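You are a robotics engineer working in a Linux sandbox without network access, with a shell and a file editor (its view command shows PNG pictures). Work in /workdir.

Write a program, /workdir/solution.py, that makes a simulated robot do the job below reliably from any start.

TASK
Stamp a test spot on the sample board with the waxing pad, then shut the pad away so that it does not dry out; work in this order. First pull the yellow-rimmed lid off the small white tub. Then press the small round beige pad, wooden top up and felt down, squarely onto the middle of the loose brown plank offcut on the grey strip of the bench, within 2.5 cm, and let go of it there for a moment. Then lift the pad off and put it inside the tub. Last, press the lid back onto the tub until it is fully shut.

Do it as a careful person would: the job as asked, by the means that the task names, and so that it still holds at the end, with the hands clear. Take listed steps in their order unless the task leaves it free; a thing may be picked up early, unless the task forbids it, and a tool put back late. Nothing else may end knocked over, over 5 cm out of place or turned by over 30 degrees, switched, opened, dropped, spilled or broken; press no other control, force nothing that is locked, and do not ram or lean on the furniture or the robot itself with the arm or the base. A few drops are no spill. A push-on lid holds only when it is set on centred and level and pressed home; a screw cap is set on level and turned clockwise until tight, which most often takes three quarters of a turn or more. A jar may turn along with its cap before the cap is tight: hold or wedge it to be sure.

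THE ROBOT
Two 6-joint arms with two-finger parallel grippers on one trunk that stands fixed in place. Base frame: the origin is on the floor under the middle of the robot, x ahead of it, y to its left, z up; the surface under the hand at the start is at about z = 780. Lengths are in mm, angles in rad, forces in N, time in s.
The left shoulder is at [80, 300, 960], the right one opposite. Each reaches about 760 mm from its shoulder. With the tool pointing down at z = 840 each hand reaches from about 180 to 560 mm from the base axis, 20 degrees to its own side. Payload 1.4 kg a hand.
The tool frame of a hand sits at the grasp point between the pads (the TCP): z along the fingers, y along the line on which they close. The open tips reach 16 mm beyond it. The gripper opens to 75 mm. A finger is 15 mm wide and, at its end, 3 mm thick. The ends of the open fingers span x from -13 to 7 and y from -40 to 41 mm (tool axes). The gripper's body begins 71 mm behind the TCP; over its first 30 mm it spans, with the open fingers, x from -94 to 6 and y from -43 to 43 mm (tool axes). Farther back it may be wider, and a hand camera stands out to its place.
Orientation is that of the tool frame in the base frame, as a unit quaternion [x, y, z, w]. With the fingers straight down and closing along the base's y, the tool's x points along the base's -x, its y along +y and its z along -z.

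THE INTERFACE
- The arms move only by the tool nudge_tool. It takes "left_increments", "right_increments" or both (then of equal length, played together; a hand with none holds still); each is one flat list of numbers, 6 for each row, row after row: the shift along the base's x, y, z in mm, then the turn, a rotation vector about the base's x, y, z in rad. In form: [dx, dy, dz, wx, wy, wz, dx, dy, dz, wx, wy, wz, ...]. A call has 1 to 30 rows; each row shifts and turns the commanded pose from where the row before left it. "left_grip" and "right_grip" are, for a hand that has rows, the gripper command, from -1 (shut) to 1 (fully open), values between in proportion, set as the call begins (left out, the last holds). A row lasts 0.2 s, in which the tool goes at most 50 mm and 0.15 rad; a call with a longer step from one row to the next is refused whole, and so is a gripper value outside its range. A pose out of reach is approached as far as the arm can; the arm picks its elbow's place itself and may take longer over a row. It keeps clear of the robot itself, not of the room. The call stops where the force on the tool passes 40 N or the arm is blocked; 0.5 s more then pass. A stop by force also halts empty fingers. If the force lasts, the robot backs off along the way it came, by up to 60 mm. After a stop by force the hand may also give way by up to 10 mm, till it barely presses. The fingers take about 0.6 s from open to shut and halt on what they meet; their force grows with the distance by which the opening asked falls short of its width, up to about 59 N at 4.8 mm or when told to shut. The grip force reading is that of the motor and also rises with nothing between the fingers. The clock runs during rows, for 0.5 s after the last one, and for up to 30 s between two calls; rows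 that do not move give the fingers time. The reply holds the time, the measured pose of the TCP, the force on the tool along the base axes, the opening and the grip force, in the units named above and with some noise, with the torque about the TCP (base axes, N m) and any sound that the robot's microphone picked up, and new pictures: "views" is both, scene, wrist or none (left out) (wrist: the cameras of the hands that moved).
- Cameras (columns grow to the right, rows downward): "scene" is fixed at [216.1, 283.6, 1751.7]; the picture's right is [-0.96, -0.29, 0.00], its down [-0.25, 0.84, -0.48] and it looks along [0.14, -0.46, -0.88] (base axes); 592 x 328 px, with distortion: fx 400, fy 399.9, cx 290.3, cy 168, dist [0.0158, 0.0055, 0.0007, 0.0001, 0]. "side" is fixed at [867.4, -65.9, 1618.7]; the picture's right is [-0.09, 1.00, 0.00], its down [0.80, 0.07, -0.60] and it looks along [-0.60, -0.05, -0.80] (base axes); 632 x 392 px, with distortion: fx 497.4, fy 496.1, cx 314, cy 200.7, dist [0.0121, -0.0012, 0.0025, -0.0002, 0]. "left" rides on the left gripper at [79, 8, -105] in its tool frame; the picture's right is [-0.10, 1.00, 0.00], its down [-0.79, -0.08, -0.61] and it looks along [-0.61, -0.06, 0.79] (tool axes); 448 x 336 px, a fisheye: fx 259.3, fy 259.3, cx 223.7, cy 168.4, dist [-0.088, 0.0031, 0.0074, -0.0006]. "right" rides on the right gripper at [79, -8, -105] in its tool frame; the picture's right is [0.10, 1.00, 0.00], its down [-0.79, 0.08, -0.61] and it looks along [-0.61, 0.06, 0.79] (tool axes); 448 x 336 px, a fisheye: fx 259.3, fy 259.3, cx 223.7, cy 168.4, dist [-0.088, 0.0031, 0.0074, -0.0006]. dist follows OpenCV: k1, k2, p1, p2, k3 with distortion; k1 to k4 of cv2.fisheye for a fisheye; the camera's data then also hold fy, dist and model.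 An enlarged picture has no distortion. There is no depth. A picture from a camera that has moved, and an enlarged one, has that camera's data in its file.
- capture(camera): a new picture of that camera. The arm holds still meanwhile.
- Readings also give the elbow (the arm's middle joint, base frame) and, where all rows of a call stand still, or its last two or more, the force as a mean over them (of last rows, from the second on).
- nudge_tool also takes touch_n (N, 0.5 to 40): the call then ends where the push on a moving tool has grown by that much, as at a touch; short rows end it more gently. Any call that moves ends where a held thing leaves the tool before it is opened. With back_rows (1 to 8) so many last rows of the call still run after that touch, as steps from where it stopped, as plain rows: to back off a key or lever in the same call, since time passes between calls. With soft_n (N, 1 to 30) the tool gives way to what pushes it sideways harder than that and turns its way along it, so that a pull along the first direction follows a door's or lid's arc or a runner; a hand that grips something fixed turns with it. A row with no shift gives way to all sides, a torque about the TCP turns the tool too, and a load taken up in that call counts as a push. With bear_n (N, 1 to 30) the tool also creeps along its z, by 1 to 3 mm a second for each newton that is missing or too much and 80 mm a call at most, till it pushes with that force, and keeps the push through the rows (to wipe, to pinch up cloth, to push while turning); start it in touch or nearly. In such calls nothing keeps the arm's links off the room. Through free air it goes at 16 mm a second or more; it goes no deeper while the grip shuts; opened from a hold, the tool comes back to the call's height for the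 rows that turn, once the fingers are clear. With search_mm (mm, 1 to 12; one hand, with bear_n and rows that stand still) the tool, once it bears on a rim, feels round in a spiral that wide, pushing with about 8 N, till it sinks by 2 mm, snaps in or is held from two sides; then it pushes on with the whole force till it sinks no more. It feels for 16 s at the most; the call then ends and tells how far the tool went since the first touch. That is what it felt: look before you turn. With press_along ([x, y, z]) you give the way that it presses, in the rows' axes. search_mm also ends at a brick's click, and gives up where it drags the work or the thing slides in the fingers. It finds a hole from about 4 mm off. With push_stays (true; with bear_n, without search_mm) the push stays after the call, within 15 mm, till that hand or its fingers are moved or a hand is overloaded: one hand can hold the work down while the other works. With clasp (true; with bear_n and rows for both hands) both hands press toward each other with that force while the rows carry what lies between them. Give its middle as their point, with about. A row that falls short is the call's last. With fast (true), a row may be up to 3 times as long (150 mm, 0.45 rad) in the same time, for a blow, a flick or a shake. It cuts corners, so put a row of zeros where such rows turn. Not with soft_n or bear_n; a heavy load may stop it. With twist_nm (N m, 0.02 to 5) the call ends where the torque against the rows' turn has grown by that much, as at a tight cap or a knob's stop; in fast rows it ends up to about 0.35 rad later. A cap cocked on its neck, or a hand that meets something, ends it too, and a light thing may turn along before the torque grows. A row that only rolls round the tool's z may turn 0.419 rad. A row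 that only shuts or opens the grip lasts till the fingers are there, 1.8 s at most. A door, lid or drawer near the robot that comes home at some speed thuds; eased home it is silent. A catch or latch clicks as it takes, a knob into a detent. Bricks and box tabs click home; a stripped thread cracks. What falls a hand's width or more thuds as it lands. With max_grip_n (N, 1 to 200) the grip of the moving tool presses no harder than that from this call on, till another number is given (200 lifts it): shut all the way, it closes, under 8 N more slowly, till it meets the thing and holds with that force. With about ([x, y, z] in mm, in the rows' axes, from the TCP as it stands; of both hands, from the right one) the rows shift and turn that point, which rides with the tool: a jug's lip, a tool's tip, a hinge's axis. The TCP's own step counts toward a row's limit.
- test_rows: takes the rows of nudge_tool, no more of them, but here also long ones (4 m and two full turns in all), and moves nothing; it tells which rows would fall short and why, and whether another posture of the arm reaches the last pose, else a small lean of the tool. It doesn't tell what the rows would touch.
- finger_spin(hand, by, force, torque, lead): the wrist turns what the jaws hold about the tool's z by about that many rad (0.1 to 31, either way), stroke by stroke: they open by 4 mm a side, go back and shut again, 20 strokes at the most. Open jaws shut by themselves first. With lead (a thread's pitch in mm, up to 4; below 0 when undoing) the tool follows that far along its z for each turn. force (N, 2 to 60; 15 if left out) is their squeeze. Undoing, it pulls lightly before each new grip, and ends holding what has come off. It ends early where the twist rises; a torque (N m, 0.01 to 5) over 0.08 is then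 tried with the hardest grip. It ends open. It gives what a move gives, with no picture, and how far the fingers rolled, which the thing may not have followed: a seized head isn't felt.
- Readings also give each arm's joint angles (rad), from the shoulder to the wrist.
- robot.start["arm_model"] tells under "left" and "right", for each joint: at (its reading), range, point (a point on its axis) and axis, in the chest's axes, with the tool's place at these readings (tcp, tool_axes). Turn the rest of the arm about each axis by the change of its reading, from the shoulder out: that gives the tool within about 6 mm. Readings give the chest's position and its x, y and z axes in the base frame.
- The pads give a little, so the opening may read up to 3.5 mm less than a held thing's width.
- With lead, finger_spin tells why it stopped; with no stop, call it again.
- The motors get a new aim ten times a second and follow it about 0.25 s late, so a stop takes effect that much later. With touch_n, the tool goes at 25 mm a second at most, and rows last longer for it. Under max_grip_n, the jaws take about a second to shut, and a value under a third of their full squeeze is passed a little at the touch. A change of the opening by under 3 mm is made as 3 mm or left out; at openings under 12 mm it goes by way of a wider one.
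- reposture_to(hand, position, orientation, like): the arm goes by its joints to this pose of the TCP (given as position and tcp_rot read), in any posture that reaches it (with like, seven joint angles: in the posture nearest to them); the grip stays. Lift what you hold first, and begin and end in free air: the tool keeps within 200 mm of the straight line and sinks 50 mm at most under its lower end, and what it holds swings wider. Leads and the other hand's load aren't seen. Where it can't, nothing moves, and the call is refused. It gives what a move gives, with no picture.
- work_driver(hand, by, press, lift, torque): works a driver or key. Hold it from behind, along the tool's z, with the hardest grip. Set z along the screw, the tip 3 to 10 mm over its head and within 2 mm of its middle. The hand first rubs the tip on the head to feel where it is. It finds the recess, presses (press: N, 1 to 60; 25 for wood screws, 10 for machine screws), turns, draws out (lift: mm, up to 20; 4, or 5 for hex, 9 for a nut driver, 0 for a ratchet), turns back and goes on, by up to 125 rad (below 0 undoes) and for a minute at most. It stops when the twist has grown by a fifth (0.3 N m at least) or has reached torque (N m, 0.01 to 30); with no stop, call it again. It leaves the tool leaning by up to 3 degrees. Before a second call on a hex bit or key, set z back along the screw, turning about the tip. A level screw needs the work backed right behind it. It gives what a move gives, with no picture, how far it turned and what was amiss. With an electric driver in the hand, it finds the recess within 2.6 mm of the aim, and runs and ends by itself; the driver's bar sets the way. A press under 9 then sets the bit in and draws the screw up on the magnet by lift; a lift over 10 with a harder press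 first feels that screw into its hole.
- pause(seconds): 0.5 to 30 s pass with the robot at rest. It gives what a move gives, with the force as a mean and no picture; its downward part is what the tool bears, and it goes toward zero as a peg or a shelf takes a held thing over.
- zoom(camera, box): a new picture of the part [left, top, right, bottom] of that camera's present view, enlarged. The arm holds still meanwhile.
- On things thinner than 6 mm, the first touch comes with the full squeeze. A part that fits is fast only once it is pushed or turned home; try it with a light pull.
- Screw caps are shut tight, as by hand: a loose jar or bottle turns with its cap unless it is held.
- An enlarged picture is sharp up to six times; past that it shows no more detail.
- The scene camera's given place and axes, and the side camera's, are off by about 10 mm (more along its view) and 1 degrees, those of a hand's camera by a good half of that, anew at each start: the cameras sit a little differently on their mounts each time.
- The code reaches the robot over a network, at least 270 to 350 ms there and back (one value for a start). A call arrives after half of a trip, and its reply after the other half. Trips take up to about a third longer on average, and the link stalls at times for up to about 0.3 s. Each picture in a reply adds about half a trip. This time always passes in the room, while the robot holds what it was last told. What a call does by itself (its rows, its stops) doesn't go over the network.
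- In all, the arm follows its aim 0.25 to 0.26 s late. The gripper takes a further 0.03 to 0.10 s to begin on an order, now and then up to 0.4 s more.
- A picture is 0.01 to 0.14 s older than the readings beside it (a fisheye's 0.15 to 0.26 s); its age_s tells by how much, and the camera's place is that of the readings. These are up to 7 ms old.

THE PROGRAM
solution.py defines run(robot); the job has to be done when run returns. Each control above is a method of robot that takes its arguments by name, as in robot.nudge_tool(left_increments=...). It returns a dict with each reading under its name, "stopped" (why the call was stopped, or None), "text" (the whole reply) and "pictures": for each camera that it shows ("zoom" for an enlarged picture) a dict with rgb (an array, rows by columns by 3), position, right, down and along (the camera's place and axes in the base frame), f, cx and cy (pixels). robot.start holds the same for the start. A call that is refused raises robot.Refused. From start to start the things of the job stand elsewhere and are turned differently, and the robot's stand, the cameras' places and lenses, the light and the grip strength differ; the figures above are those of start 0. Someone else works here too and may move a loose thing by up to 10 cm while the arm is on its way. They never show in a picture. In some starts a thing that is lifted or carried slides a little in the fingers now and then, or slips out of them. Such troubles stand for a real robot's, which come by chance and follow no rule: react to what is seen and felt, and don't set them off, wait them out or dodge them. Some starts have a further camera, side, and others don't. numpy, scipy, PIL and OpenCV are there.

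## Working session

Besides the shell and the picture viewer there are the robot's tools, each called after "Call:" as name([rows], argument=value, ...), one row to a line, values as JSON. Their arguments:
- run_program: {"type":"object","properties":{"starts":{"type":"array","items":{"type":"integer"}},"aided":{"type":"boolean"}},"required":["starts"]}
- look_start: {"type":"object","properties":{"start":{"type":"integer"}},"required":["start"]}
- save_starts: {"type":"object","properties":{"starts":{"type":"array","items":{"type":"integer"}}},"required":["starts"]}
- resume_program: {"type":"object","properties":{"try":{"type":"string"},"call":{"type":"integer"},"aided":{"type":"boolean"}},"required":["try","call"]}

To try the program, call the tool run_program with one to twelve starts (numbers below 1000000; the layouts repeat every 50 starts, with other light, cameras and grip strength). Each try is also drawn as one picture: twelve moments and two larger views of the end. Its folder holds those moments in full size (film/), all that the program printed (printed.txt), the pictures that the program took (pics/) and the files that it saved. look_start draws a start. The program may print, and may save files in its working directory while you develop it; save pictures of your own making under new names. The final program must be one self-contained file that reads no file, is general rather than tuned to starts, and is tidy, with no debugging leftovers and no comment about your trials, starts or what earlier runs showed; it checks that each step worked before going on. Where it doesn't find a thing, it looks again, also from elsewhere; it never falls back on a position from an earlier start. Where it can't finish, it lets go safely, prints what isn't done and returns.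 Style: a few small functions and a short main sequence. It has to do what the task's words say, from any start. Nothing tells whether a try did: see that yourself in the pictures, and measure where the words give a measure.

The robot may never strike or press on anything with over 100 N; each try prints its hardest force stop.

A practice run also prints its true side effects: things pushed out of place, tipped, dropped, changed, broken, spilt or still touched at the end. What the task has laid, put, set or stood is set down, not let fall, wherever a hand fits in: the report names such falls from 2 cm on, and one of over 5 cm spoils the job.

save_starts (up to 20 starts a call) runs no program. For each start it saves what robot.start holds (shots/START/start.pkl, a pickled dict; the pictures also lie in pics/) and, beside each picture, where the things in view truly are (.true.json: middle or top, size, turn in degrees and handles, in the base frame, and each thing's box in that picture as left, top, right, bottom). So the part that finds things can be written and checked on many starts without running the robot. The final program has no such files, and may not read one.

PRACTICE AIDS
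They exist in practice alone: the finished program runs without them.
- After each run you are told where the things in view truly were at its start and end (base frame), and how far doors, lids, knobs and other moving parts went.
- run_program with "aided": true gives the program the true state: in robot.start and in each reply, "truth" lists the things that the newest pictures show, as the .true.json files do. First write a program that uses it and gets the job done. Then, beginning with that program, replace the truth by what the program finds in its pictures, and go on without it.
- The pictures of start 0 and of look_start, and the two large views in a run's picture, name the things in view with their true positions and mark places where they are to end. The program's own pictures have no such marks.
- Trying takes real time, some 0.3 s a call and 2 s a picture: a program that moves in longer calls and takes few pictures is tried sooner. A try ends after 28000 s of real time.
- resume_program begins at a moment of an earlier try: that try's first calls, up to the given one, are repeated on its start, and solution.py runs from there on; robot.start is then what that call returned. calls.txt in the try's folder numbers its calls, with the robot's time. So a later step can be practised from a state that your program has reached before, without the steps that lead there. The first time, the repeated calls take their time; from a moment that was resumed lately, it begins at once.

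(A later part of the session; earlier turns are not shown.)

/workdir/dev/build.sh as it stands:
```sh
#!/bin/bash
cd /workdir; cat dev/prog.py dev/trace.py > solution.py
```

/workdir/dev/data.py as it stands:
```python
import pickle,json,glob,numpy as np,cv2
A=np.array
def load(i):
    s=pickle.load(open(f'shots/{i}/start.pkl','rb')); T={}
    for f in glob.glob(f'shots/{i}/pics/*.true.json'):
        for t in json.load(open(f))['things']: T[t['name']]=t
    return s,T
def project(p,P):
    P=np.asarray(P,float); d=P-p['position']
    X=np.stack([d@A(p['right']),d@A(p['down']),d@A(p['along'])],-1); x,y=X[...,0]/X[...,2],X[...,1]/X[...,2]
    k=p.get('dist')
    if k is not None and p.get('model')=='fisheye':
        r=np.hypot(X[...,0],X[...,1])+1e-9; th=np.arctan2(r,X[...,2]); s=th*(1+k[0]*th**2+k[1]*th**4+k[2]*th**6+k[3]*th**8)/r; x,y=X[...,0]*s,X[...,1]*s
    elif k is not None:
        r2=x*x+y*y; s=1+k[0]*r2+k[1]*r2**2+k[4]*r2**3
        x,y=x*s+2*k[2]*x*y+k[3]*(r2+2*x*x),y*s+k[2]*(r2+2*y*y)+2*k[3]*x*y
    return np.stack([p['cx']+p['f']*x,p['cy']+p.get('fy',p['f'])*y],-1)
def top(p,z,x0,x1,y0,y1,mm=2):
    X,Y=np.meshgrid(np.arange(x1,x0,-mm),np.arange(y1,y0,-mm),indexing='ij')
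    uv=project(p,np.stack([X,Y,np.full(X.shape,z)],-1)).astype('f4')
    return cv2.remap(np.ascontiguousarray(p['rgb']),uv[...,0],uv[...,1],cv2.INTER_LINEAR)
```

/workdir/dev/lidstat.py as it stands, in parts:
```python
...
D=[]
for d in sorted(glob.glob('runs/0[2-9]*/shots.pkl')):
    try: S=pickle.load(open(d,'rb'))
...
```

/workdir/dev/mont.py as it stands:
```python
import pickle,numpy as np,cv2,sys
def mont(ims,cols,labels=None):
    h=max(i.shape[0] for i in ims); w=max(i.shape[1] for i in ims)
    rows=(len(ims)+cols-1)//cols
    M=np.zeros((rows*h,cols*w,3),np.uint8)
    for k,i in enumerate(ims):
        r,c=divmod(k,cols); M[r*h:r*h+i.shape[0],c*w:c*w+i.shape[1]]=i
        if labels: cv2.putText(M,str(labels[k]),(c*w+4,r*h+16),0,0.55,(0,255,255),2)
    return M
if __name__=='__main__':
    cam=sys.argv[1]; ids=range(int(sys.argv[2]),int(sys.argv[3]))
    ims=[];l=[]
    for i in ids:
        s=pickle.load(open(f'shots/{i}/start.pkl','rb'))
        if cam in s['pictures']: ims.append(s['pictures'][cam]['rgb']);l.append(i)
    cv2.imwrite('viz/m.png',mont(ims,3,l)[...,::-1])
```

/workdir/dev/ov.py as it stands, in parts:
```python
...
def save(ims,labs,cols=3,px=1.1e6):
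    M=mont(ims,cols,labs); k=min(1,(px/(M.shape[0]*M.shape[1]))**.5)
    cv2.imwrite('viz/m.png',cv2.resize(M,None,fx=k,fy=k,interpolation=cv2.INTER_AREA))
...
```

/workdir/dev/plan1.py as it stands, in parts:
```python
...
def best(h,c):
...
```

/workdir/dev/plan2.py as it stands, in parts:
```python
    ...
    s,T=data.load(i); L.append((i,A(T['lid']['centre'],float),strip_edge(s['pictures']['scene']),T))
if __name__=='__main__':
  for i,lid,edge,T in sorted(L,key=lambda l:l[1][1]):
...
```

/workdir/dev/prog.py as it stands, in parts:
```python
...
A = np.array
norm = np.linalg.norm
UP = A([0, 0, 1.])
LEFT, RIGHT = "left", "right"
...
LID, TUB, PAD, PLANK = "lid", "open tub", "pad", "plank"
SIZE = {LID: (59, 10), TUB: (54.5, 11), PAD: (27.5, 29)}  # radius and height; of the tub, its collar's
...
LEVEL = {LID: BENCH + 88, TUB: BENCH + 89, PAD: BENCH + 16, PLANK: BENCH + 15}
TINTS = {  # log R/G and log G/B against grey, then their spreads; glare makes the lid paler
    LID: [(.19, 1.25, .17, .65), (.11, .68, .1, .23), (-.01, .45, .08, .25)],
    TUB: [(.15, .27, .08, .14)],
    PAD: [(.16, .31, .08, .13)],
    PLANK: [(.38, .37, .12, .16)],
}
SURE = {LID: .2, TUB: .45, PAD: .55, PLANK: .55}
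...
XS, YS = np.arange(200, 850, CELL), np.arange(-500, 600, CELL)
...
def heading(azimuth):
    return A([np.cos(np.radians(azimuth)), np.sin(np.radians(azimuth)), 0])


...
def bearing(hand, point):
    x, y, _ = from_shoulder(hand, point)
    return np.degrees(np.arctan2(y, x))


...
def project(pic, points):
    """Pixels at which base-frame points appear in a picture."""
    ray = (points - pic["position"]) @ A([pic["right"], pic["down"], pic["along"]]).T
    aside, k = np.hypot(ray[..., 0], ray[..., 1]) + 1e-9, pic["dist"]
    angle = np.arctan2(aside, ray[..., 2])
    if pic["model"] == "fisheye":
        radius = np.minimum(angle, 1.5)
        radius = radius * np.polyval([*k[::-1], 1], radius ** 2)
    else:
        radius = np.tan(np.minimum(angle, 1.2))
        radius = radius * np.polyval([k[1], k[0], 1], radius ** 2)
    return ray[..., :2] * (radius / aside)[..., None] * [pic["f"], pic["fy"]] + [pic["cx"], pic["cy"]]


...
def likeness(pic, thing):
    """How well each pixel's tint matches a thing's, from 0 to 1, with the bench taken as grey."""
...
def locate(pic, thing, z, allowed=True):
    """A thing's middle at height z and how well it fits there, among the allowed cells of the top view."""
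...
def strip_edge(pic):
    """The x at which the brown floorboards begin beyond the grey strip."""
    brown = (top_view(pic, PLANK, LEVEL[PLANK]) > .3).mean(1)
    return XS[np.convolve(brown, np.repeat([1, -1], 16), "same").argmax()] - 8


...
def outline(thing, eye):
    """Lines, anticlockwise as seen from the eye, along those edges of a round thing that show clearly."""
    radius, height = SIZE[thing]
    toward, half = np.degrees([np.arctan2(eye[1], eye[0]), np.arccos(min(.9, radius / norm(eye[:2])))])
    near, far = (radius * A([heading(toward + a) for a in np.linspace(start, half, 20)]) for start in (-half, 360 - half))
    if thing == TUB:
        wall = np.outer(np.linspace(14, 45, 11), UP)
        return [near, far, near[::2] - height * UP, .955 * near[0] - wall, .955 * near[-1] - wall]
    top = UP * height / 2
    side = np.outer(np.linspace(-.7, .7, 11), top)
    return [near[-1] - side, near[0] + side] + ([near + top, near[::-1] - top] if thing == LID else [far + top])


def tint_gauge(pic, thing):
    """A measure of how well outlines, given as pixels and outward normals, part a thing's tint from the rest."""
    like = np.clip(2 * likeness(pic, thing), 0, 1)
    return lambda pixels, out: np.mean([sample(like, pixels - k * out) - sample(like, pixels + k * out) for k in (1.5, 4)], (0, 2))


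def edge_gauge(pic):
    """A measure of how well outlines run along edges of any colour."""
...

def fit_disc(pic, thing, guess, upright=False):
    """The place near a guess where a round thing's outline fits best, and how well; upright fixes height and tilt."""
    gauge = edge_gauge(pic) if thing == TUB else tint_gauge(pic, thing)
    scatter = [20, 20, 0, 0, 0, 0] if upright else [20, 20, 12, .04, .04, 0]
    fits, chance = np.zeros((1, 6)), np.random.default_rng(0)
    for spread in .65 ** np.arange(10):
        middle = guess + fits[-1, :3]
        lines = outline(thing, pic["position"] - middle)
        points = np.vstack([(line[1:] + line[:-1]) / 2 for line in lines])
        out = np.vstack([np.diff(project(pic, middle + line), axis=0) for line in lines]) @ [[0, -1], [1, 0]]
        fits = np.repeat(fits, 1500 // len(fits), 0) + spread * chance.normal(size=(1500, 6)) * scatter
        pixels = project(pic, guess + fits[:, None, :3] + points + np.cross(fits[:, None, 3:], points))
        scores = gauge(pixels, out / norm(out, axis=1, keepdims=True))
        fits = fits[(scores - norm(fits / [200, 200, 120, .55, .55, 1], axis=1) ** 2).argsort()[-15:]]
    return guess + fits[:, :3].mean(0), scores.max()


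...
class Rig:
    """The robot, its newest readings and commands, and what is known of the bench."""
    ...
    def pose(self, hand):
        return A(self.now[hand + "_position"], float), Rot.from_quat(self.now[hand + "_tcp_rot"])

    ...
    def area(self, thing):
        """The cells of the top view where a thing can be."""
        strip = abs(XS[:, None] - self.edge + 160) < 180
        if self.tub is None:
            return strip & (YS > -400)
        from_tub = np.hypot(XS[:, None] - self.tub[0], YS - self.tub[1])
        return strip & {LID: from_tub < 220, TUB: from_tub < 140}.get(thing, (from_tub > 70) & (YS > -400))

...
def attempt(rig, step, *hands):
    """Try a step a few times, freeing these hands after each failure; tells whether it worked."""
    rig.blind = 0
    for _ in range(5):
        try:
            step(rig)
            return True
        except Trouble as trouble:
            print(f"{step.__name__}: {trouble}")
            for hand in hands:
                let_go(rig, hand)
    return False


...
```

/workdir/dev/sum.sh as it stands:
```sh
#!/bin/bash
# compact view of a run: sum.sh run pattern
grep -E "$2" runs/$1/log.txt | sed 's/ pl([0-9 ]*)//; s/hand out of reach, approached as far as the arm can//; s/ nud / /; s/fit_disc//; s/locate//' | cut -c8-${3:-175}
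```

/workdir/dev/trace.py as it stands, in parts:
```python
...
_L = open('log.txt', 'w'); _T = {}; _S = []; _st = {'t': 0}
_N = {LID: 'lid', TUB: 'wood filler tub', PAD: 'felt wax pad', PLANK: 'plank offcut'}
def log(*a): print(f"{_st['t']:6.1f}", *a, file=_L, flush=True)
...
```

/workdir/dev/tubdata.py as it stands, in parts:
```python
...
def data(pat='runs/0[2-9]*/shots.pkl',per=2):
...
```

View /workdir/viz/m.png

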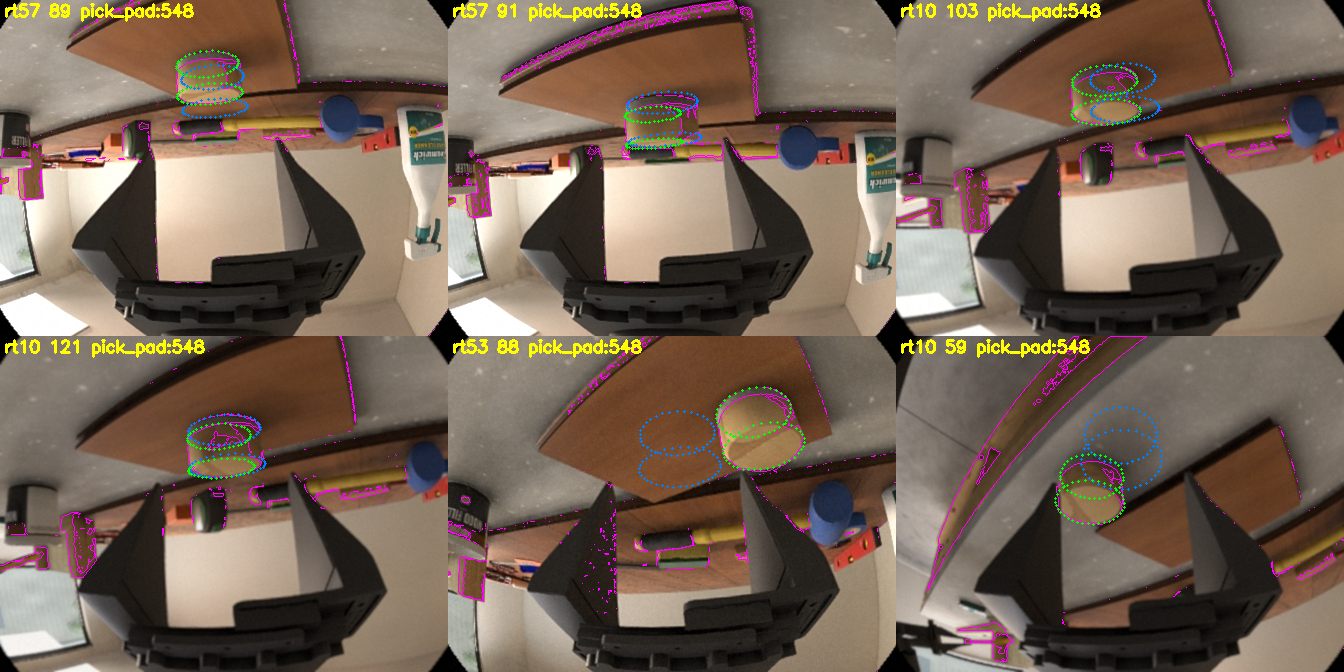

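```bash
cd /workdir; cat > dev/padfit.py <<'E'
import sys,pickle,glob; sys.path.insert(0,'dev')
import prog; from prog import *
from multiprocessing import Pool
np.set_printoptions(precision=0,suppress=True,linewidth=200); cv2.setNumThreads(1)
TH=sys.argv[1] if len(sys.argv)>1 else PAD
NM={PAD:'felt wax pad',LID:'lid'}[TH]
def ol(eye,mode):
    radius,height=SIZE[TH]
    toward, half = np.degrees([np.arctan2(eye[1], eye[0]), np.arccos(min(.9, radius / norm(eye[:2])))])
    near, far = (radius * A([heading(toward + a) for a in np.linspace(start, half, 20)]) for start in (-half, 360 - half))
    top = UP * height / 2; side = np.outer(np.linspace(-.7, .7, 11), top)
    L=[near[-1] - side, near[0] + side]
    if TH==LID: return L+[near + top, near[::-1] - top]
    L+=[far+top]
    if mode>=1: L+=[near[::-1]-top-2*UP]
    return L
def fit(pic,guess,wt,we,mode):
    gt,ge=tint_gauge(pic,TH),edge_gauge(pic)
    fits, chance = np.zeros((1, 6)), np.random.default_rng(0)
    for spread in .65 ** np.arange(10):
        middle = guess + fits[-1, :3]; lines = ol(pic["position"] - middle,mode)
        points = np.vstack([(line[1:] + line[:-1]) / 2 for line in lines])
        out = np.vstack([np.diff(project(pic, middle + line), axis=0) for line in lines]) @ [[0, -1], [1, 0]]; out/=norm(out, axis=1, keepdims=True)
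        fits = np.repeat(fits, 1500 // len(fits), 0) + spread * chance.normal(size=(1500, 6)) * [20, 20, 12, .04, .04, 0]
        pixels = project(pic, guess + fits[:, None, :3] + points + np.cross(fits[:, None, 3:], points))
        scores = (wt*gt(pixels,out) if wt else 0)+(we*ge(pixels,out) if we else 0)
        fits = fits[(scores - norm(fits / [200, 200, 120, .55, .55, 1], axis=1) ** 2).argsort()[-15:]]
    return guess + fits[:, :3].mean(0), scores.max()
G=[]
for d in sorted(glob.glob('runs/0[2-9]*/shots.pkl')):
    try: S=pickle.load(open(d,'rb'))
    except Exception: continue
    if not S or 'thing' not in S[0]: continue
    g=[]
    for s in S:
        if s['f']=='fit_disc' and s['thing']==TH and s['T']:
            if TH==LID and not s['at'].startswith('pinch'): continue
            g.append(dict(run=d[5:-10],n=s['n'],pic=s['pic'],true=A(s['T'][NM]['centre'],float)))
        elif g: G.append(g); g=[]
if TH==LID: G=[h for g in G for h in (g[::2],g[1::2])]
G=[g for g in G if len(g)>=2]
def job(a):
    g,c=G[a[0]],a[1]; rng=np.random.default_rng(a[0])
    last=fit(g[-1]['pic'],g[-1]['true'],.5,.5,0)[0]-g[-1]['true']
    R=[fit(s['pic'],s['true']+last+rng.normal(size=3)*[8,8,5],*c) for s in g]
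    return [r[0]-s['true'] for r,s in zip(R,g)],[r[1] for r in R]
if __name__=='__main__':
    print(len(G))
    for c in eval(sys.argv[2]):
        R=Pool().map(job,[(i,c) for i in range(len(G))])
        D=[(norm(e[k]-e[-1]),g[k]['run'][4:],g[k]['n']) for (e,f),g in zip(R,G) for k in range(len(e)-1)]
        print(c,'step',np.percentile([d[0] for d in D],[50,90,99]).round(1).tolist(),'abs',np.percentile([norm(e[-1]) for e,f in R],[50,90,100]).round(1).tolist(),'fit',np.percentile(sum([f for e,f in R],[]),[0,5,50]).round(2).tolist(),[(int(a),b,n) for a,b,n in sorted(D)[::-1][:4]])
E
time python3 dev/padfit.py pad "[(1,0,0),(0,1,0),(0,1,1),(.5,.5,0),(.5,.5,1),(.3,.7,0),(.3,.7,1)]"
```

```text
82
(1, 0, 0) step [2.9, 7.3, 53.3] abs [6.0, 15.1, 54.3] fit [0.57, 0.65, 0.87] [(55, 'start57', 117), (54, 'start57', 103), (52, 'start57', 145), (49, 'start57', 131)]
(0, 1, 0) step [2.6, 7.0, 26.8] abs [5.5, 13.2, 32.3] fit [0.5, 0.56, 0.65] [(27, 'start10', 78), (27, 'start10', 76), (26, 'start74', 88), (22, 'start74', 90)]
(0, 1, 1) step [3.0, 9.7, 17.8] abs [6.1, 13.2, 34.1] fit [0.49, 0.52, 0.62] [(21, 'start74', 88), (18, 'start74', 90), (17, 'start3', 46), (16, 'start12', 50)]
(0.5, 0.5, 0) step [2.7, 6.1, 21.1] abs [5.8, 12.1, 38.8] fit [0.5, 0.59, 0.75] [(30, 'start74', 88), (26, 'start74', 90), (16, 'start10', 137), (15, 'start10', 135)]
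(0.5, 0.5, 1) step [2.8, 11.5, 25.6] abs [6.2, 14.1, 34.6] fit [0.44, 0.52, 0.62] [(25, 'start74', 88), (25, 'start10', 137), (25, 'start10', 76), (25, 'start10', 78)]
(0.3, 0.7, 0) step [2.6, 5.9, 21.4] abs [5.5, 12.3, 37.3] fit [0.5, 0.6, 0.7] [(30, 'start74', 88), (28, 'start74', 90), (14, 'start3', 74), (10, 'start28', 72)]
(0.3, 0.7, 1) step [2.7, 7.8, 18.4] abs [5.8, 12.1, 31.2] fit [0.44, 0.53, 0.6] [(23, 'start74', 90), (22, 'start74', 88), (14, 'start3', 46), (14, 'start3', 74)]
real	1m46.530s
user	3m23.174s
sys	0m0.836s
```

```bash
cd /workdir; cat > dev/padv.py <<'E'
import sys; args=sys.argv[1:]; sys.argv=sys.argv[:1]
from padfit import *
from ov import save
ims=[];labs=[]
for a in args:
    r,n=a.split(':')
    s=[s for g in G for s in g if s['run'].endswith(r) and s['n']==int(n)][-1]; p=s['pic']
    m,f=fit(p,s['true'],.4,.6,0); u=project(p,m).astype(int); W=70
    im=cv2.cvtColor(np.ascontiguousarray(p['rgb']),cv2.COLOR_RGB2BGR); lk=cv2.cvtColor((likeness(p,PAD)*255).astype('u1'),cv2.COLOR_GRAY2BGR)
    for x in (im,lk):
        x=cv2.resize(cv2.copyMakeBorder(x,W,W,W,W,0)[u[1]:u[1]+2*W,u[0]:u[0]+2*W],None,fx=2,fy=2,interpolation=cv2.INTER_CUBIC)
        for q in (project(p,m+np.vstack(ol(p['position']-m,0)))-u+W+.5)*2-.5: cv2.circle(x,tuple(q.round().astype(int)),1,(0,255,0),-1)
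        ims.append(x); labs.append(f'{a} {m-s["true"]}')
save(ims,labs,4)
E
python3 dev/padv.py start74:88 start74:90 start74:92 start57:91 start10:137 start10:139
```

```text
(no output)
```

View /workdir/viz/m.png

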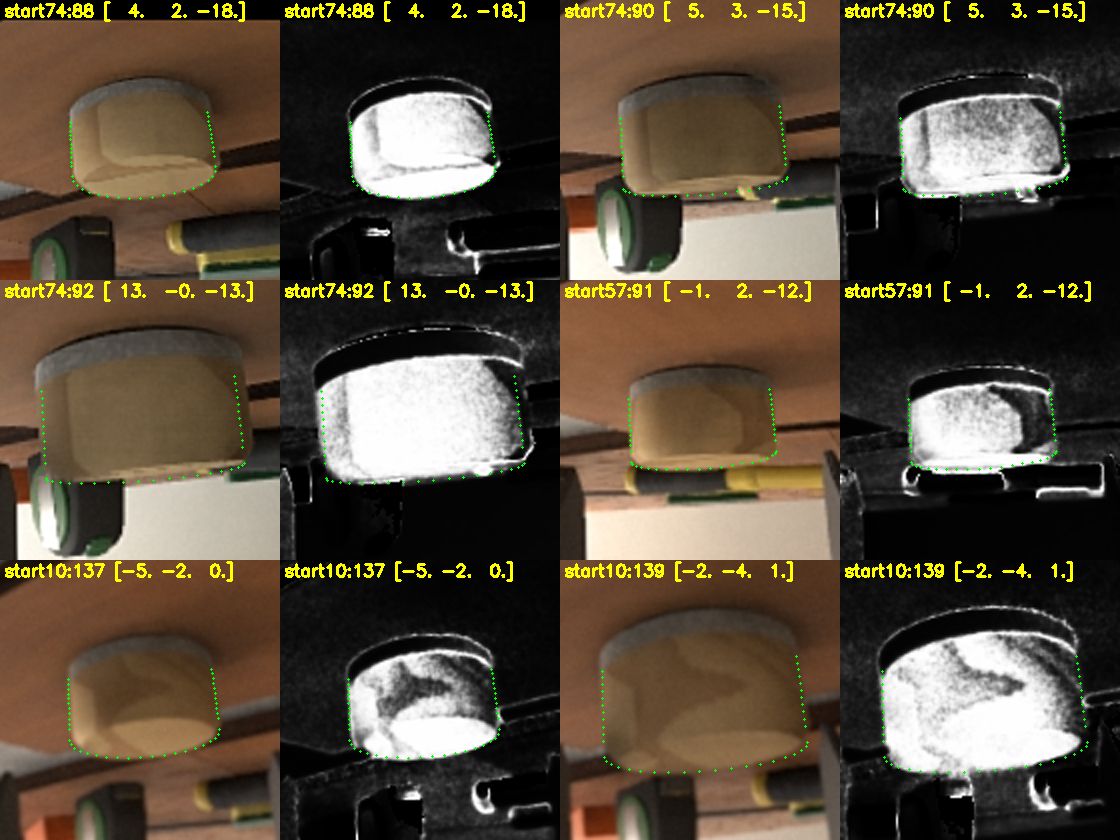

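```bash
cd /workdir; python3 - <<'E'
s=open('dev/padfit.py').read()
s=s.replace("    if mode>=1: L+=[near[::-1]-top-2*UP]","    if mode%10==1: L+=[near[::-1]-10.5*UP]\n    if mode%10==2: L+=[near[::-1]-9.5*UP]")
s=s.replace("    gt,ge=","    prog.TINTS[PAD]=[(.16, .31, .08, .13)]+[[],[(.25,.43,.06,.1)],[(.23,.4,.07,.1)]][mode//10]\n    gt,ge=")
s=s.replace("last=fit(g[-1]['pic'],g[-1]['true'],.5,.5,0)[0]-g[-1]['true']","last=fit(g[0]['pic'],g[0]['true'],.5,.5,0)[0]-g[0]['true']")
open('dev/padfit.py','w').write(s)
E
time python3 dev/padfit.py pad "[(.5,.5,0),(.5,.5,1),(1,0,10),(1,0,11),(.5,.5,10),(.5,.5,11),(.5,.5,12),(.5,.5,21)]"
```

```text
82
(0.5, 0.5, 0) step [2.6, 6.3, 20.8] abs [6.0, 12.3, 38.7] fit [0.52, 0.59, 0.75] [(31, 'start74', 88), (26, 'start74', 90), (15, 'start10', 137), (14, 'start10', 135)]
(0.5, 0.5, 1) step [2.7, 6.9, 12.7] abs [6.0, 12.2, 25.3] fit [0.48, 0.56, 0.7] [(14, 'start74', 90), (13, 'start3', 74), (11, 'start10', 76), (11, 'start74', 88)]
(1, 0, 10) step [2.9, 6.5, 9.6] abs [5.9, 12.0, 19.6] fit [0.64, 0.76, 0.89] [(16, 'start3', 74), (10, 'start28', 72), (8, 'start8', 79), (7, 'start7', 91)]
(1, 0, 11) step [2.6, 5.2, 9.1] abs [5.7, 11.6, 19.0] fit [0.65, 0.71, 0.82] [(14, 'start3', 74), (10, 'start28', 72), (8, 'start2', 63), (7, 'start2', 78)]
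(0.5, 0.5, 10) step [2.8, 5.8, 18.7] abs [5.8, 11.4, 29.7] fit [0.55, 0.65, 0.76] [(25, 'start74', 88), (22, 'start74', 90), (15, 'start3', 74), (10, 'start28', 72)]
(0.5, 0.5, 11) step [2.6, 5.9, 10.0] abs [5.6, 11.7, 19.1] fit [0.52, 0.62, 0.71] [(13, 'start3', 74), (10, 'start28', 72), (9, 'start1', 77), (9, 'start7', 91)]
(0.5, 0.5, 12) step [2.2, 5.4, 10.1] abs [5.5, 11.2, 18.6] fit [0.55, 0.62, 0.73] [(14, 'start3', 74), (10, 'start28', 72), (9, 'start7', 91), (7, 'start1', 75)]
(0.5, 0.5, 21) step [2.7, 5.7, 10.7] abs [5.7, 11.5, 19.1] fit [0.54, 0.61, 0.71] [(13, 'start3', 74), (10, 'start1', 77), (10, 'start28', 72), (9, 'start7', 91)]
real	2m13.484s
user	4m15.006s
sys	0m0.728s
```

```bash
cd /workdir; python3 - <<'E'
s=open('dev/prog.py').read()
def rep(a,b):
    global s
    assert s.count(a)==1,(s.count(a),a)
    s=s.replace(a,b)
rep("    PAD: [(.16, .31, .08, .13)],","    PAD: [(.16, .31, .08, .13), (.25, .43, .06, .1)],")
rep("glare makes the lid paler","further tints are for glare and wood grain")
rep('''    return [near[-1] - side, near[0] + side] + ([near + top, near[::-1] - top] if thing == LID else [far + top])''',
'''    rims = [near + top, near[::-1] - top] if thing == LID else [far + top, near[::-1] - .7 * top]
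    return [near[-1] - side, near[0] + side, *rims]''')
open('dev/prog.py','w').write(s)
E
cat > dev/t6.py <<'E'
import sys; sys.path.insert(0,'dev')
import prog; from prog import *
import data
from multiprocessing import Pool
cv2.setNumThreads(1)
N={LID:'lid',PAD:'felt wax pad',PLANK:'plank offcut'}
class R(Rig):
    def __init__(s,edge): s.edge,s.tub=edge,None
def job(i):
    s,T=data.load(i); r=R(strip_edge(s['pictures']['scene'])); o={}
    for cam in ('scene','side'):
        p=s['pictures'][cam]; r.tub=None
        for th in (LID,PAD,PLANK):
            c=A(T[N[th]]['centre'],float); m,f=locate(p,th,LEVEL[th],r.area(th))
            far=np.hypot(XS[:,None]-c[0],YS-c[1])>{LID:100,PAD:60,PLANK:150}[th]
            o[cam,th]=(i,f,locate(p,th,LEVEL[th],r.area(th)&far)[1],norm((m-c)[:2]))
            if th==LID: r.tub=m
    return o
if __name__=='__main__':
    O=Pool().map(job,list(range(30))+list(range(50,80))+list(range(100,110)))
    for k in O[0]:
        X=A([o[k] for o in O]); print(k,'fit',np.percentile(X[:,1],[0,5,50]).round(2).tolist(),'false',np.percentile(X[:,2],[50,95,100]).round(2).tolist(),'err',np.percentile(X[:,3],[50,100]).round().tolist(),'bad',X[(X[:,1]<SURE[k[1]])|(X[:,3]>45),0].astype(int).tolist())
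E
time python3 dev/t6.py
```

```text
('scene', 'lid') fit [0.42, 0.51, 0.66] false [0.12, 0.13, 0.18] err [13.0, 37.0] bad []
('scene', 'pad') fit [0.66, 0.77, 0.84] false [0.4, 0.54, 0.56] err [15.0, 33.0] bad []
('scene', 'plank') fit [0.38, 0.55, 0.79] false [0.26, 0.31, 0.32] err [15.0, 34.0] bad [13, 18, 23, 67]
('side', 'lid') fit [0.23, 0.3, 0.64] false [0.07, 0.11, 0.13] err [9.0, 35.0] bad []
('side', 'pad') fit [0.55, 0.59, 0.67] false [0.17, 0.49, 0.6] err [10.0, 48.0] bad [17, 104]
('side', 'plank') fit [0.16, 0.34, 0.78] false [0.25, 0.33, 0.34] err [10.0, 25.0] bad [1, 14, 15, 21, 23, 24, 29, 50, 54, 60, 66, 100, 105]
real	0m43.930s
user	1m22.668s
sys	0m2.010s
```

```bash
cd /workdir; dev/sum.sh 033_start53 'stow_pad' 150 | tail -14; dev/sum.sh 033_start14 'stow_pad' 150 | tail -14 | head -9;  dev/sum.sh 033_start74 'stow_pad' 150 | tail -14 | head -9
```

```text
   see stow_pad:591  open tub (594 -204 869) fit 0.47 step (9 -14 -3) err (10 -23 44)
110 stow_pad:592 l(585 -196 902) F(-8 8 -0) o55 | tub(584 -181 825)0 lid(-17 -159 43)5 pad(592 -185 876)35
111 stow_pad:592 l(583 -194 893) F(7 -6 -1) o55 | tub(584 -181 825)0 lid(-17 -159 43)5 pad(591 -184 869)34
112 stow_pad:593 l(585 -195 880) F(9 -8 -2) o55 | tub(584 -181 825)0 lid(-17 -159 43)5 pad(593 -187 856)36
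113 stow_pad:594 l(589 -201 877) F(0 0 1) o55 | tub(584 -181 825)0 lid(-17 -159 43)5 pad(598 -194 855)39
114 stow_pad:595 l(590 -202 879) F(4 -5 1) o66 | tub(584 -181 825)0 lid(-17 -159 43)5 pad(595 -193 815)43
115 stow_pad:596 l(570 -182 938) F(12 -12 -1) o66 | tub(584 -181 825)0 lid(-17 -159 43)5 pad(595 -193 815)43
116 stow_pad:597 l(554 -168 954) F(8 -8 1) o66 | tub(584 -181 825)0 lid(-17 -159 43)5 pad(595 -193 815)43
117 stow_pad:597 l(594 148 968) F(2 -0 -1) o66 | tub(584 -181 825)0 lid(-17 -159 43)5 pad(595 -193 815)43
118 stow_pad:597 l(483 390 987) F(1 -0 -2) o66 | tub(584 -181 825)0 lid(-17 -159 43)5 pad(595 -193 815)43
119 stow_pad:597 l(300 499 1008) F(1 -1 -2) o66 | tub(584 -181 825)0 lid(-17 -159 43)5 pad(595 -193 815)43
   see stow_pad:598  open tub (576 -197 849) fit 0.81  err (-8 -16 24)
   see stow_pad:598  open tub (578 -197 869) fit 0.75 step (2 1 0) err (-6 -16 44)
   see stow_pad:599  pad (370 -396 796) fit 0.36  err (-225 -203 -19)
   see stow_pad:591  open tub (542 -240 875) fit 0.66 step (-4 -1 7) err (4 -5 50)
97 stow_pad:592 l(534 -231 917) F(-6 7 -0) o55 | tub(538 -235 825)0 lid(-9 -163 37)8 pad(534 -225 903)44
98 stow_pad:592 l(533 -231 912) F(-5 5 -0) o55 | tub(538 -235 825)0 lid(-9 -163 37)8 pad(533 -225 898)43
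99 stow_pad:593 l(533 -230 886) F(-1 -0 1) o54 | tub(538 -235 825)0 lid(-9 -163 37)8 pad(532 -224 872)42
100 stow_pad:594 l(536 -235 874) F(0 0 3) o54 | tub(538 -235 825)0 lid(-9 -163 37)8 pad(535 -228 861)45
101 stow_pad:595 l(536 -237 875) F(0 0 3) o65 | tub(538 -235 825)0 lid(-9 -163 37)8 pad(548 -245 800)0
102 stow_pad:596 l(516 -215 924) F(6 -5 -0) o65 | tub(538 -235 825)0 lid(-9 -163 37)8 pad(548 -245 800)0
103 stow_pad:597 l(514 -212 946) F(0 0 -3) o65 | tub(538 -235 825)0 lid(-9 -163 37)8 pad(548 -245 800)0
104 stow_pad:597 l(591 116 968) F(4 -2 -2) o65 | tub(538 -235 825)0 lid(-9 -163 37)8 pad(548 -245 800)0
99 stow_pad:592 l(424 -223 897) F(-4 6 1) o53 | tub(424 -235 825)0 lid(-3 -160 26)21 pad(408 -223 900)3
100 stow_pad:592 l(426 -225 898) F(-2 2 0) o53 | tub(424 -235 825)0 lid(-3 -160 26)21 pad(408 -226 901)3
101 stow_pad:593 l(430 -224 871) F(1 -0 2) o53 | tub(424 -235 825)0 lid(-3 -160 26)21 pad(412 -224 873)2
102 stow_pad:594 l(435 -229 849) F(-1 -0 4) o53 | tub(424 -235 825)0 lid(-3 -160 26)21 pad(418 -229 852)1
103 stow_pad:595 l(437 -230 850) F(-1 1 3) o65 | tub(423 -235 825)0 lid(-2 -160 26)21 pad(427 -221 800)0
104 stow_pad:596 l(420 -203 899) F(7 -8 -1) o65 | tub(423 -235 825)0 lid(-2 -160 26)21 pad(427 -221 800)0
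105 stow_pad:597 l(419 -202 950) F(-1 2 -3) o65 | tub(423 -235 825)0 lid(-2 -160 26)21 pad(427 -221 800)0
106 stow_pad:597 l(520 20 965) F(2 -1 -2) o65 | tub(423 -235 825)0 lid(-2 -160 26)21 pad(427 -221 800)0
107 stow_pad:597 l(517 237 980) F(4 -1 2) o65 | tub(423 -235 825)0 lid(-2 -160 26)21 pad(427 -221 800)0
```

```bash
cd /workdir; cat > /tmp/t.py <<'E'
import sys; sys.path.insert(0,'dev')
from t6 import *
from ov import save
def job2(i):
    s,T=data.load(i); r=R(strip_edge(s['pictures']['scene'])); p=s['pictures']['scene']; r.tub=A(T['lid']['centre'],float)
    c=A(T[N[PAD]]['centre'],float); m,f=locate(p,PAD,LEVEL[PAD],r.area(PAD)&(np.hypot(XS[:,None]-c[0],YS-c[1])>60))
    return round(float(f),2),i,int(m[0]-r.edge),int(m[1])
print(sorted(Pool().map(job2,list(range(30))+list(range(50,80))))[::-1][:24])
ims=[];labs=[]
for cam,i in (('scene',13),('scene',18),('scene',23),('side',1),('side',14),('side',50)):
    s,T=data.load(i); p=s['pictures'][cam]; u=project(p,A(T[N[PLANK]]['centre'],float)).astype(int)
    im=cv2.cvtColor(np.ascontiguousarray(p['rgb']),cv2.COLOR_RGB2BGR); lk=cv2.cvtColor((likeness(p,PLANK)*255).astype('u1'),cv2.COLOR_GRAY2BGR)
    for x in (im,lk): ims.append(cv2.copyMakeBorder(x,100,100,100,100,0)[u[1]:u[1]+200,u[0]:u[0]+200]); labs.append(f'{cam}{i}')
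save(ims,labs,6)
E
python3 /tmp/t.py
```

```text
[(0.56, 64, 0, -362), (0.56, 3, -321, -393), (0.54, 21, -334, 322), (0.54, 7, -331, -342), (0.52, 71, -319, -277), (0.52, 1, -325, 372), (0.5, 70, -335, -331), (0.5, 50, -330, -314), (0.49, 59, -315, -350), (0.48, 65, -332, 328), (0.48, 9, -334, -219), (0.47, 74, 0, -378), (0.47, 57, -324, -311), (0.46, 28, 7, -365), (0.44, 56, -337, 277), (0.44, 53, -321, -391), (0.44, 25, -336, -366), (0.44, 19, 2, -381), (0.44, 5, -332, 324), (0.43, 69, 7, -320), (0.43, 60, -323, 194), (0.43, 15, -339, -393), (0.42, 76, 5, -368), (0.42, 29, -338, -374)]
```

View /workdir/viz/m.png

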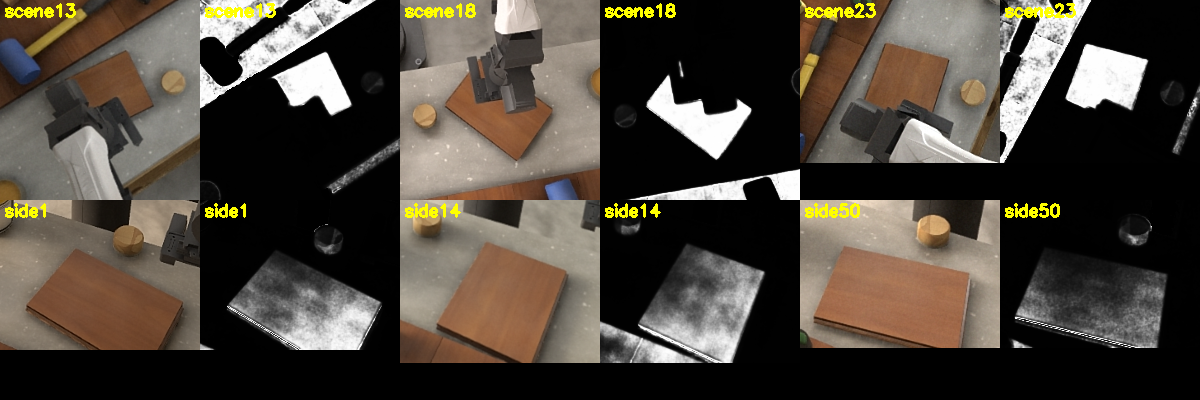

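```bash
cd /workdir; python3 - <<'E'
s=open('dev/prog.py').read()
def rep(a,b):
    global s
    assert s.count(a)==1,(s.count(a),a)
    s=s.replace(a,b)
rep("    PLANK: [(.38, .37, .12, .16)],","    PLANK: [(.38, .37, .12, .16), (.27, .19, .07, .08)],")
rep("strip = abs(XS[:, None] - self.edge + 160) < 180","strip = abs(XS[:, None] - self.edge + 160) < 148")
open('dev/prog.py','w').write(s)
s=open('dev/t6.py').read()
s=s.replace("norm((m-c)[:2]))","norm((m-c)[:2]),m[0]-r.edge,r.edge-T['moisture meter']['centre'][0]-155 if 'moisture meter' in T else 0)").replace("'bad',","'x',np.percentile(X[:,4],[0,100]).round().tolist(),'bad',")+"    print('edge err',np.percentile(X[:,5],[0,50,100]))\n"
open('dev/t6.py','w').write(s)
E
python3 dev/t6.py
```

```text
('scene', 'lid') fit [0.42, 0.51, 0.66] false [0.06, 0.07, 0.11] err [13.0, 37.0] x [-261.0, -41.0] bad []
('scene', 'pad') fit [0.66, 0.77, 0.84] false [0.21, 0.36, 0.41] err [15.0, 33.0] x [-277.0, -140.0] bad []
('scene', 'plank') fit [0.4, 0.58, 0.81] false [0.21, 0.28, 0.31] err [15.0, 35.0] x [-182.0, -86.0] bad [13, 23]
('side', 'lid') fit [0.23, 0.3, 0.64] false [0.07, 0.08, 0.09] err [9.0, 35.0] x [-289.0, -38.0] bad []
('side', 'pad') fit [0.54, 0.58, 0.67] false [0.16, 0.43, 0.51] err [10.0, 48.0] x [-306.0, -136.0] bad [17, 76]
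('side', 'plank') fit [0.5, 0.58, 0.79] false [0.21, 0.28, 0.3] err [10.0, 25.0] x [-194.0, -68.0] bad [24, 66]
edge err [-23.    -1.75  32.  ]
```

```bash
cd /workdir; sed -i 's/^SURE = .*/SURE = {LID: .18, TUB: .45, PAD: .53, PLANK: .48}/; s/for _ in range(5):/for _ in range(8):/' dev/prog.py; cat > dev/tv.py <<'E'
import sys,pickle,glob; sys.path.insert(0,'dev')
from ov import *
np.set_printoptions(precision=0,suppress=True)
R=[]
for d in sorted(sum([glob.glob('runs/'+a) for a in sys.argv[1:]],[])):
    for s in pickle.load(open(d+'/shots.pkl','rb')):
        if s['f']=='fit_disc' and s['thing']==TUB and s['pic']['model']=='fisheye' and s['at'].startswith('stow'):
            p=s['pic']; m,f=fit_disc(p,TUB,s['args'][0]); c=A(s['T']['wood filler tub']['centre'],float)+44*UP
            way=heading(bearing(LEFT,c)); e=A([way,np.cross(UP,way),UP])@(m-c)
            im=cv2.cvtColor(np.ascontiguousarray(p['rgb']),cv2.COLOR_RGB2BGR)
            for u in project(p,m+np.vstack(outline(TUB,p['position']-m))): cv2.circle(im,tuple(u.round().astype(int)),1,(0,255,0),-1)
            R.append((f,f'{d[9:]} {f:.2f} {e}',im[:200,50:400]))
R.sort(key=lambda r:r[0]); print([r[1] for r in R])
save([r[2] for r in R[:6]],[r[1] for r in R[:6]],3)
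E
python3 dev/tv.py '033*'
```

```text
['start53 0.47 [ 23. -10.   0.]', 'start55 0.52 [ 9. -9.  3.]', 'start69 0.55 [ 6. -4.  4.]', 'start51 0.56 [-3.  2. -3.]', 'start10 0.56 [ 1. -6.  7.]', 'start11 0.65 [-0.  3. -2.]', 'start0 0.65 [-0. 11. -4.]', 'start14 0.66 [ 7. -0.  6.]', 'start74 0.67 [-3. 10. -9.]']
```

View /workdir/viz/m.png

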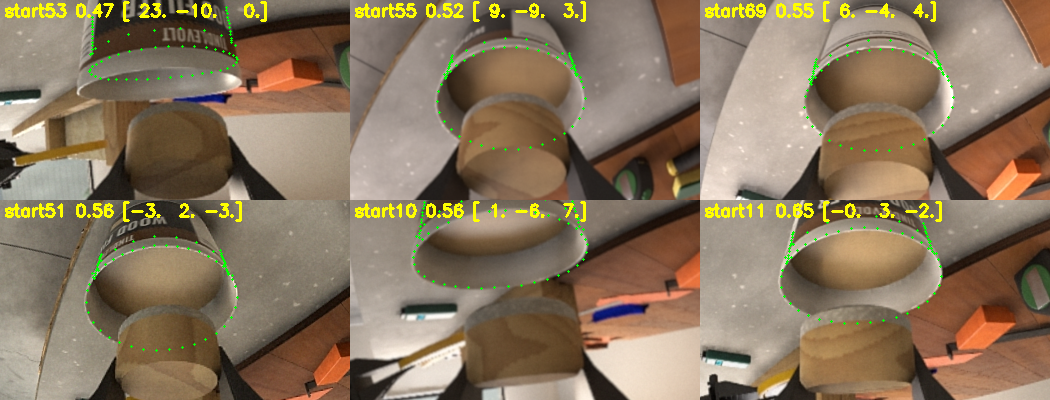

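```bash
cd /workdir; cat > dev/tubfit3.py <<'E'
import sys,pickle,glob,inspect,time; sys.path.insert(0,'dev')
import prog; from prog import *
from multiprocessing import Pool
cv2.setNumThreads(1)
D=[]
for d in sorted(glob.glob('runs/03[0-9]*/shots.pkl')):
    for s in pickle.load(open(d,'rb')):
        if s['thing']==TUB and s['pic']['model']=='fisheye' and s['at'].startswith('stow') and s['f']!='locate' and s['T']:
            c=A(s['T']['wood filler tub']['centre'],float)+44*UP
            if 120<norm(s['pic']['position']-c)<250 and (not D or D[-1][0]!=d): D.append((d,s['pic'],c))
F0,G0=inspect.getsource(prog.fit_disc),inspect.getsource(prog.edge_gauge)
def setup(n,keep,blur,rate):
    exec(F0.replace('1500',str(n)).replace('[-15:]',f'[-{keep}:]').replace('.65 ** np.arange(10)',f'{rate} ** np.arange({int(np.log(.02)/np.log(rate))+1})'),prog.__dict__)
    exec(G0.replace("    return lambda",f"    edges = (edges + cv2.GaussianBlur(edges, (0, 0), {blur})) / 2\n    return lambda") if blur else G0,prog.__dict__)
def job(a):
    i,c=a; setup(*c); rng=np.random.default_rng(i); d,p,t=D[i]; t0=time.process_time()
    R=[prog.fit_disc(p,TUB,t+rng.normal(size=3)*[13,13,7]) for _ in range(8)]; best=max(R,key=lambda r:r[1])
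    return [norm(r[0]-best[0]) for r in R],best[1],norm(best[0]-t),(time.process_time()-t0)/8
if __name__=='__main__':
    print(len(D))
    for c in eval(sys.argv[1]):
        R=Pool().map(job,[(i,c) for i in range(len(D))]); e=A([r[0] for r in R])
        print(c,'miss>4',(e>4).sum(),'of',e.size,'max',e.max().round(),'fit',np.percentile([r[1] for r in R],[0,50]).round(2),'abs',max(r[2] for r in R).round(),'t',round(R[0][3],2))
E
python3 dev/tubfit3.py "[(1500,15,0,.65),(4500,45,0,.65),(4500,15,0,.65),(1500,15,3,.65),(3000,30,3,.65),(3000,30,0,.8),(6000,60,0,.75)]"
```

```text
16
(1500, 15, 0, 0.65) miss>4 4 of 128 max 26.0 fit [0.52 0.64] abs 24.0 t 0.08
(4500, 45, 0, 0.65) miss>4 2 of 128 max 26.0 fit [0.52 0.64] abs 24.0 t 0.28
(4500, 15, 0, 0.65) miss>4 1 of 128 max 12.0 fit [0.52 0.64] abs 24.0 t 0.31
(1500, 15, 3, 0.65) miss>4 6 of 128 max 32.0 fit [0.46 0.54] abs 24.0 t 0.09
(3000, 30, 3, 0.65) miss>4 1 of 128 max 12.0 fit [0.46 0.54] abs 24.0 t 0.18
(3000, 30, 0, 0.8) miss>4 1 of 128 max 12.0 fit [0.52 0.64] abs 24.0 t 0.31
(6000, 60, 0, 0.75) miss>4 3 of 128 max 12.0 fit [0.52 0.64] abs 24.0 t 0.49
```

```bash
cd /workdir; python3 - <<'E'
s=open('dev/prog.py').read()
s=s.replace(".65 ** np.arange(10)",".8 ** np.arange(18)").replace("1500 // len(fits), 0) + spread * chance.normal(size=(1500, 6))","3000 // len(fits), 0) + spread * chance.normal(size=(3000, 6))").replace("[-15:]","[-30:]")
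open('dev/prog.py','w').write(s)
E
python3 dev/tv.py '033*'; dev/build.sh; cat >> solution.py <<'E'

_init=Rig.__init__
def _i(s,robot):
    _init(s,robot); s.cameras=[LEFT] if s.pose(LEFT)[0][0]*10%2<1 else [LEFT]
Rig.__init__=_i
E
```

```text
['start55 0.52 [ 9. -9.  3.]', 'start69 0.55 [ 6. -4.  4.]', 'start51 0.56 [-3.  2. -3.]', 'start10 0.57 [ 1. -6.  7.]', 'start53 0.61 [  5. -13.  19.]', 'start11 0.65 [-0.  3. -2.]', 'start0 0.65 [-0. 11. -4.]', 'start14 0.66 [ 7. -0.  6.]', 'start74 0.67 [-3. 10. -9.]']
```

Call:
run_program(starts=[57,62,66], aided=true)

```text
start 57: the program ran to its end; ended at 471 s after 265 calls; force stops 0; side effects: none; picture: runs/034_start57/film.png
truly, at the start (base frame, mm): wood filler tub middle [508.0, -201.0, 825.0], turned 142.0 degrees; felt wax pad middle [387.0, 147.0, 796.0], turned 100.0 degrees; plank offcut middle [540.0, 163.0, 787.0], turned -89.0 degrees; lid middle [508.0, -201.0, 868.0], turned 142.0 degrees; floor wax tin middle [470.0, 480.0, 794.0], turned 90.0 degrees; moisture meter middle [495.0, -600.0, 791.0], turned 180.0 degrees; rubber mallet middle [740.0, 170.0, 827.0], turned 98.0 degrees; spray bottle middle [750.0, 470.0, 933.0], turned -100.0 degrees; tape measure middle [715.0, -50.0, 831.0], turned 120.0 degrees; spray bottle trigger middle [756.0, 506.0, 1023.0], turned to -0.0 degrees (shut 0.0, open 20.0); tapping block middle [820.0, -188.0, 813.0], turned 38.0 degrees
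truly, at the end (base frame, mm): wood filler tub middle [505.0, -202.0, 825.0], turned 145.0 degrees; felt wax pad middle [387.0, 147.0, 796.0], turned 100.0 degrees; plank offcut middle [540.0, 163.0, 787.0], turned -89.0 degrees; floor wax tin middle [470.0, 480.0, 794.0], turned 90.0 degrees; moisture meter middle [495.0, -600.0, 791.0], turned 180.0 degrees; lid middle [505.0, -202.0, 868.0], turned 139.0 degrees
truly, parts that move: spray bottle trigger turns from 0 (shut) to 20 (open) degrees: -0 at the start, -0 to -0 on the way, -0 at the end
stamp: the pad is not to be seen
stamp: the pad is not to be seen
stamp: the pad is not to be seen
stamp: the pad is not to be seen
stamp: the pad is not to be seen
stamp: the pad is not to be seen
stamp: the pad is not to be seen
stamp: the pad is not to be seen
Not done: stamping, putting the pad away

start 62: the program ran to its end; ended at 637 s after 340 calls; force stops 0; side effects: none; picture: runs/034_start62/film.png
truly, at the start (base frame, mm): wood filler tub middle [438.0, -183.0, 825.0], turned -1.0 degrees; felt wax pad middle [397.0, 61.0, 796.0], turned 147.0 degrees; plank offcut middle [553.0, 135.0, 787.0], turned -172.0 degrees; lid middle [438.0, -183.0, 868.0], turned -1.0 degrees; floor wax tin middle [470.0, 480.0, 794.0], turned 90.0 degrees; moisture meter middle [495.0, -600.0, 791.0], turned 180.0 degrees; rubber mallet middle [740.0, 170.0, 827.0], turned 98.0 degrees; spray bottle middle [750.0, 470.0, 933.0], turned -100.0 degrees; tape measure middle [715.0, -50.0, 831.0], turned 120.0 degrees; spray bottle trigger middle [756.0, 506.0, 1023.0], turned to -0.0 degrees (shut 0.0, open 20.0); tapping block middle [820.0, -188.0, 813.0], turned 38.0 degrees
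truly, at the end (base frame, mm): wood filler tub middle [418.0, -168.0, 825.0], turned -2.0 degrees; felt wax pad middle [429.0, -181.0, 800.0], turned 134.0 degrees; plank offcut middle [553.0, 135.0, 787.0], turned -172.0 degrees; floor wax tin middle [470.0, 480.0, 794.0], turned 90.0 degrees; moisture meter middle [495.0, -600.0, 791.0], turned 180.0 degrees; lid middle [441.0, -188.0, 871.0], turned 0.0 degrees
truly, parts that move: spray bottle trigger turns from 0 (shut) to 20 (open) degrees: -0 at the start, -0 to -0 on the way, -0 at the end
stamp: the pad is off the plank's middle
shut_tub: the lid is not to be seen
shut_tub: the lid is not to be seen
shut_tub: the lid is not to be seen
shut_tub: the lid is not to be seen
shut_tub: the lid is not to be seen
shut_tub: the lid is not to be seen
shut_tub: the lid is not to be seen
shut_tub: the lid is not to be seen
Not done: shutting the tub

start 66: the program ran to its end; ended at 543 s after 301 calls; force stops 0; side effects: none; picture: runs/034_start66/film.png
truly, at the start (base frame, mm): wood filler tub middle [489.0, -76.0, 825.0], turned 137.0 degrees; felt wax pad middle [460.0, 66.0, 796.0], turned -5.0 degrees; plank offcut middle [586.0, 322.0, 787.0], turned 16.0 degrees; lid middle [489.0, -76.0, 868.0], turned 137.0 degrees; moisture meter middle [545.0, -500.0, 791.0], turned 180.0 degrees; floor wax tin middle [520.0, 580.0, 794.0], turned 90.0 degrees; rubber mallet middle [790.0, 270.0, 827.0], turned 98.0 degrees; tape measure middle [765.0, 50.0, 831.0], turned 120.0 degrees
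truly, at the end (base frame, mm): wood filler tub middle [491.0, -83.0, 825.0], turned 136.0 degrees; felt wax pad middle [622.0, 365.0, 811.0], turned 35.0 degrees; plank offcut middle [586.0, 322.0, 787.0], turned 16.0 degrees; floor wax tin middle [520.0, 580.0, 794.0], turned 90.0 degrees; moisture meter middle [545.0, -500.0, 791.0], turned 180.0 degrees
truly, parts that move: spray bottle trigger turns from 0 (shut) to 20 (open) degrees: -0 at the start, -0 to -0 on the way, -0 at the end
stamp: the pad is not to be seen
stamp: the pad is not to be seen
stamp: the pad is not to be seen
stamp: the pad is not to be seen
stamp: the pad is not to be seen
stamp: the pad is not to be seen
stamp: the pad is not to be seen
stamp: the pad is not to be seen
shut_tub: the open tub is not to be seen
shut_tub: the open tub is not to be seen
shut_tub: the open tub is not to be seen
shut_tub: the open tub is not to be seen
shut_tub: the open tub is not to be seen
Not done: stamping, putting the pad away
```

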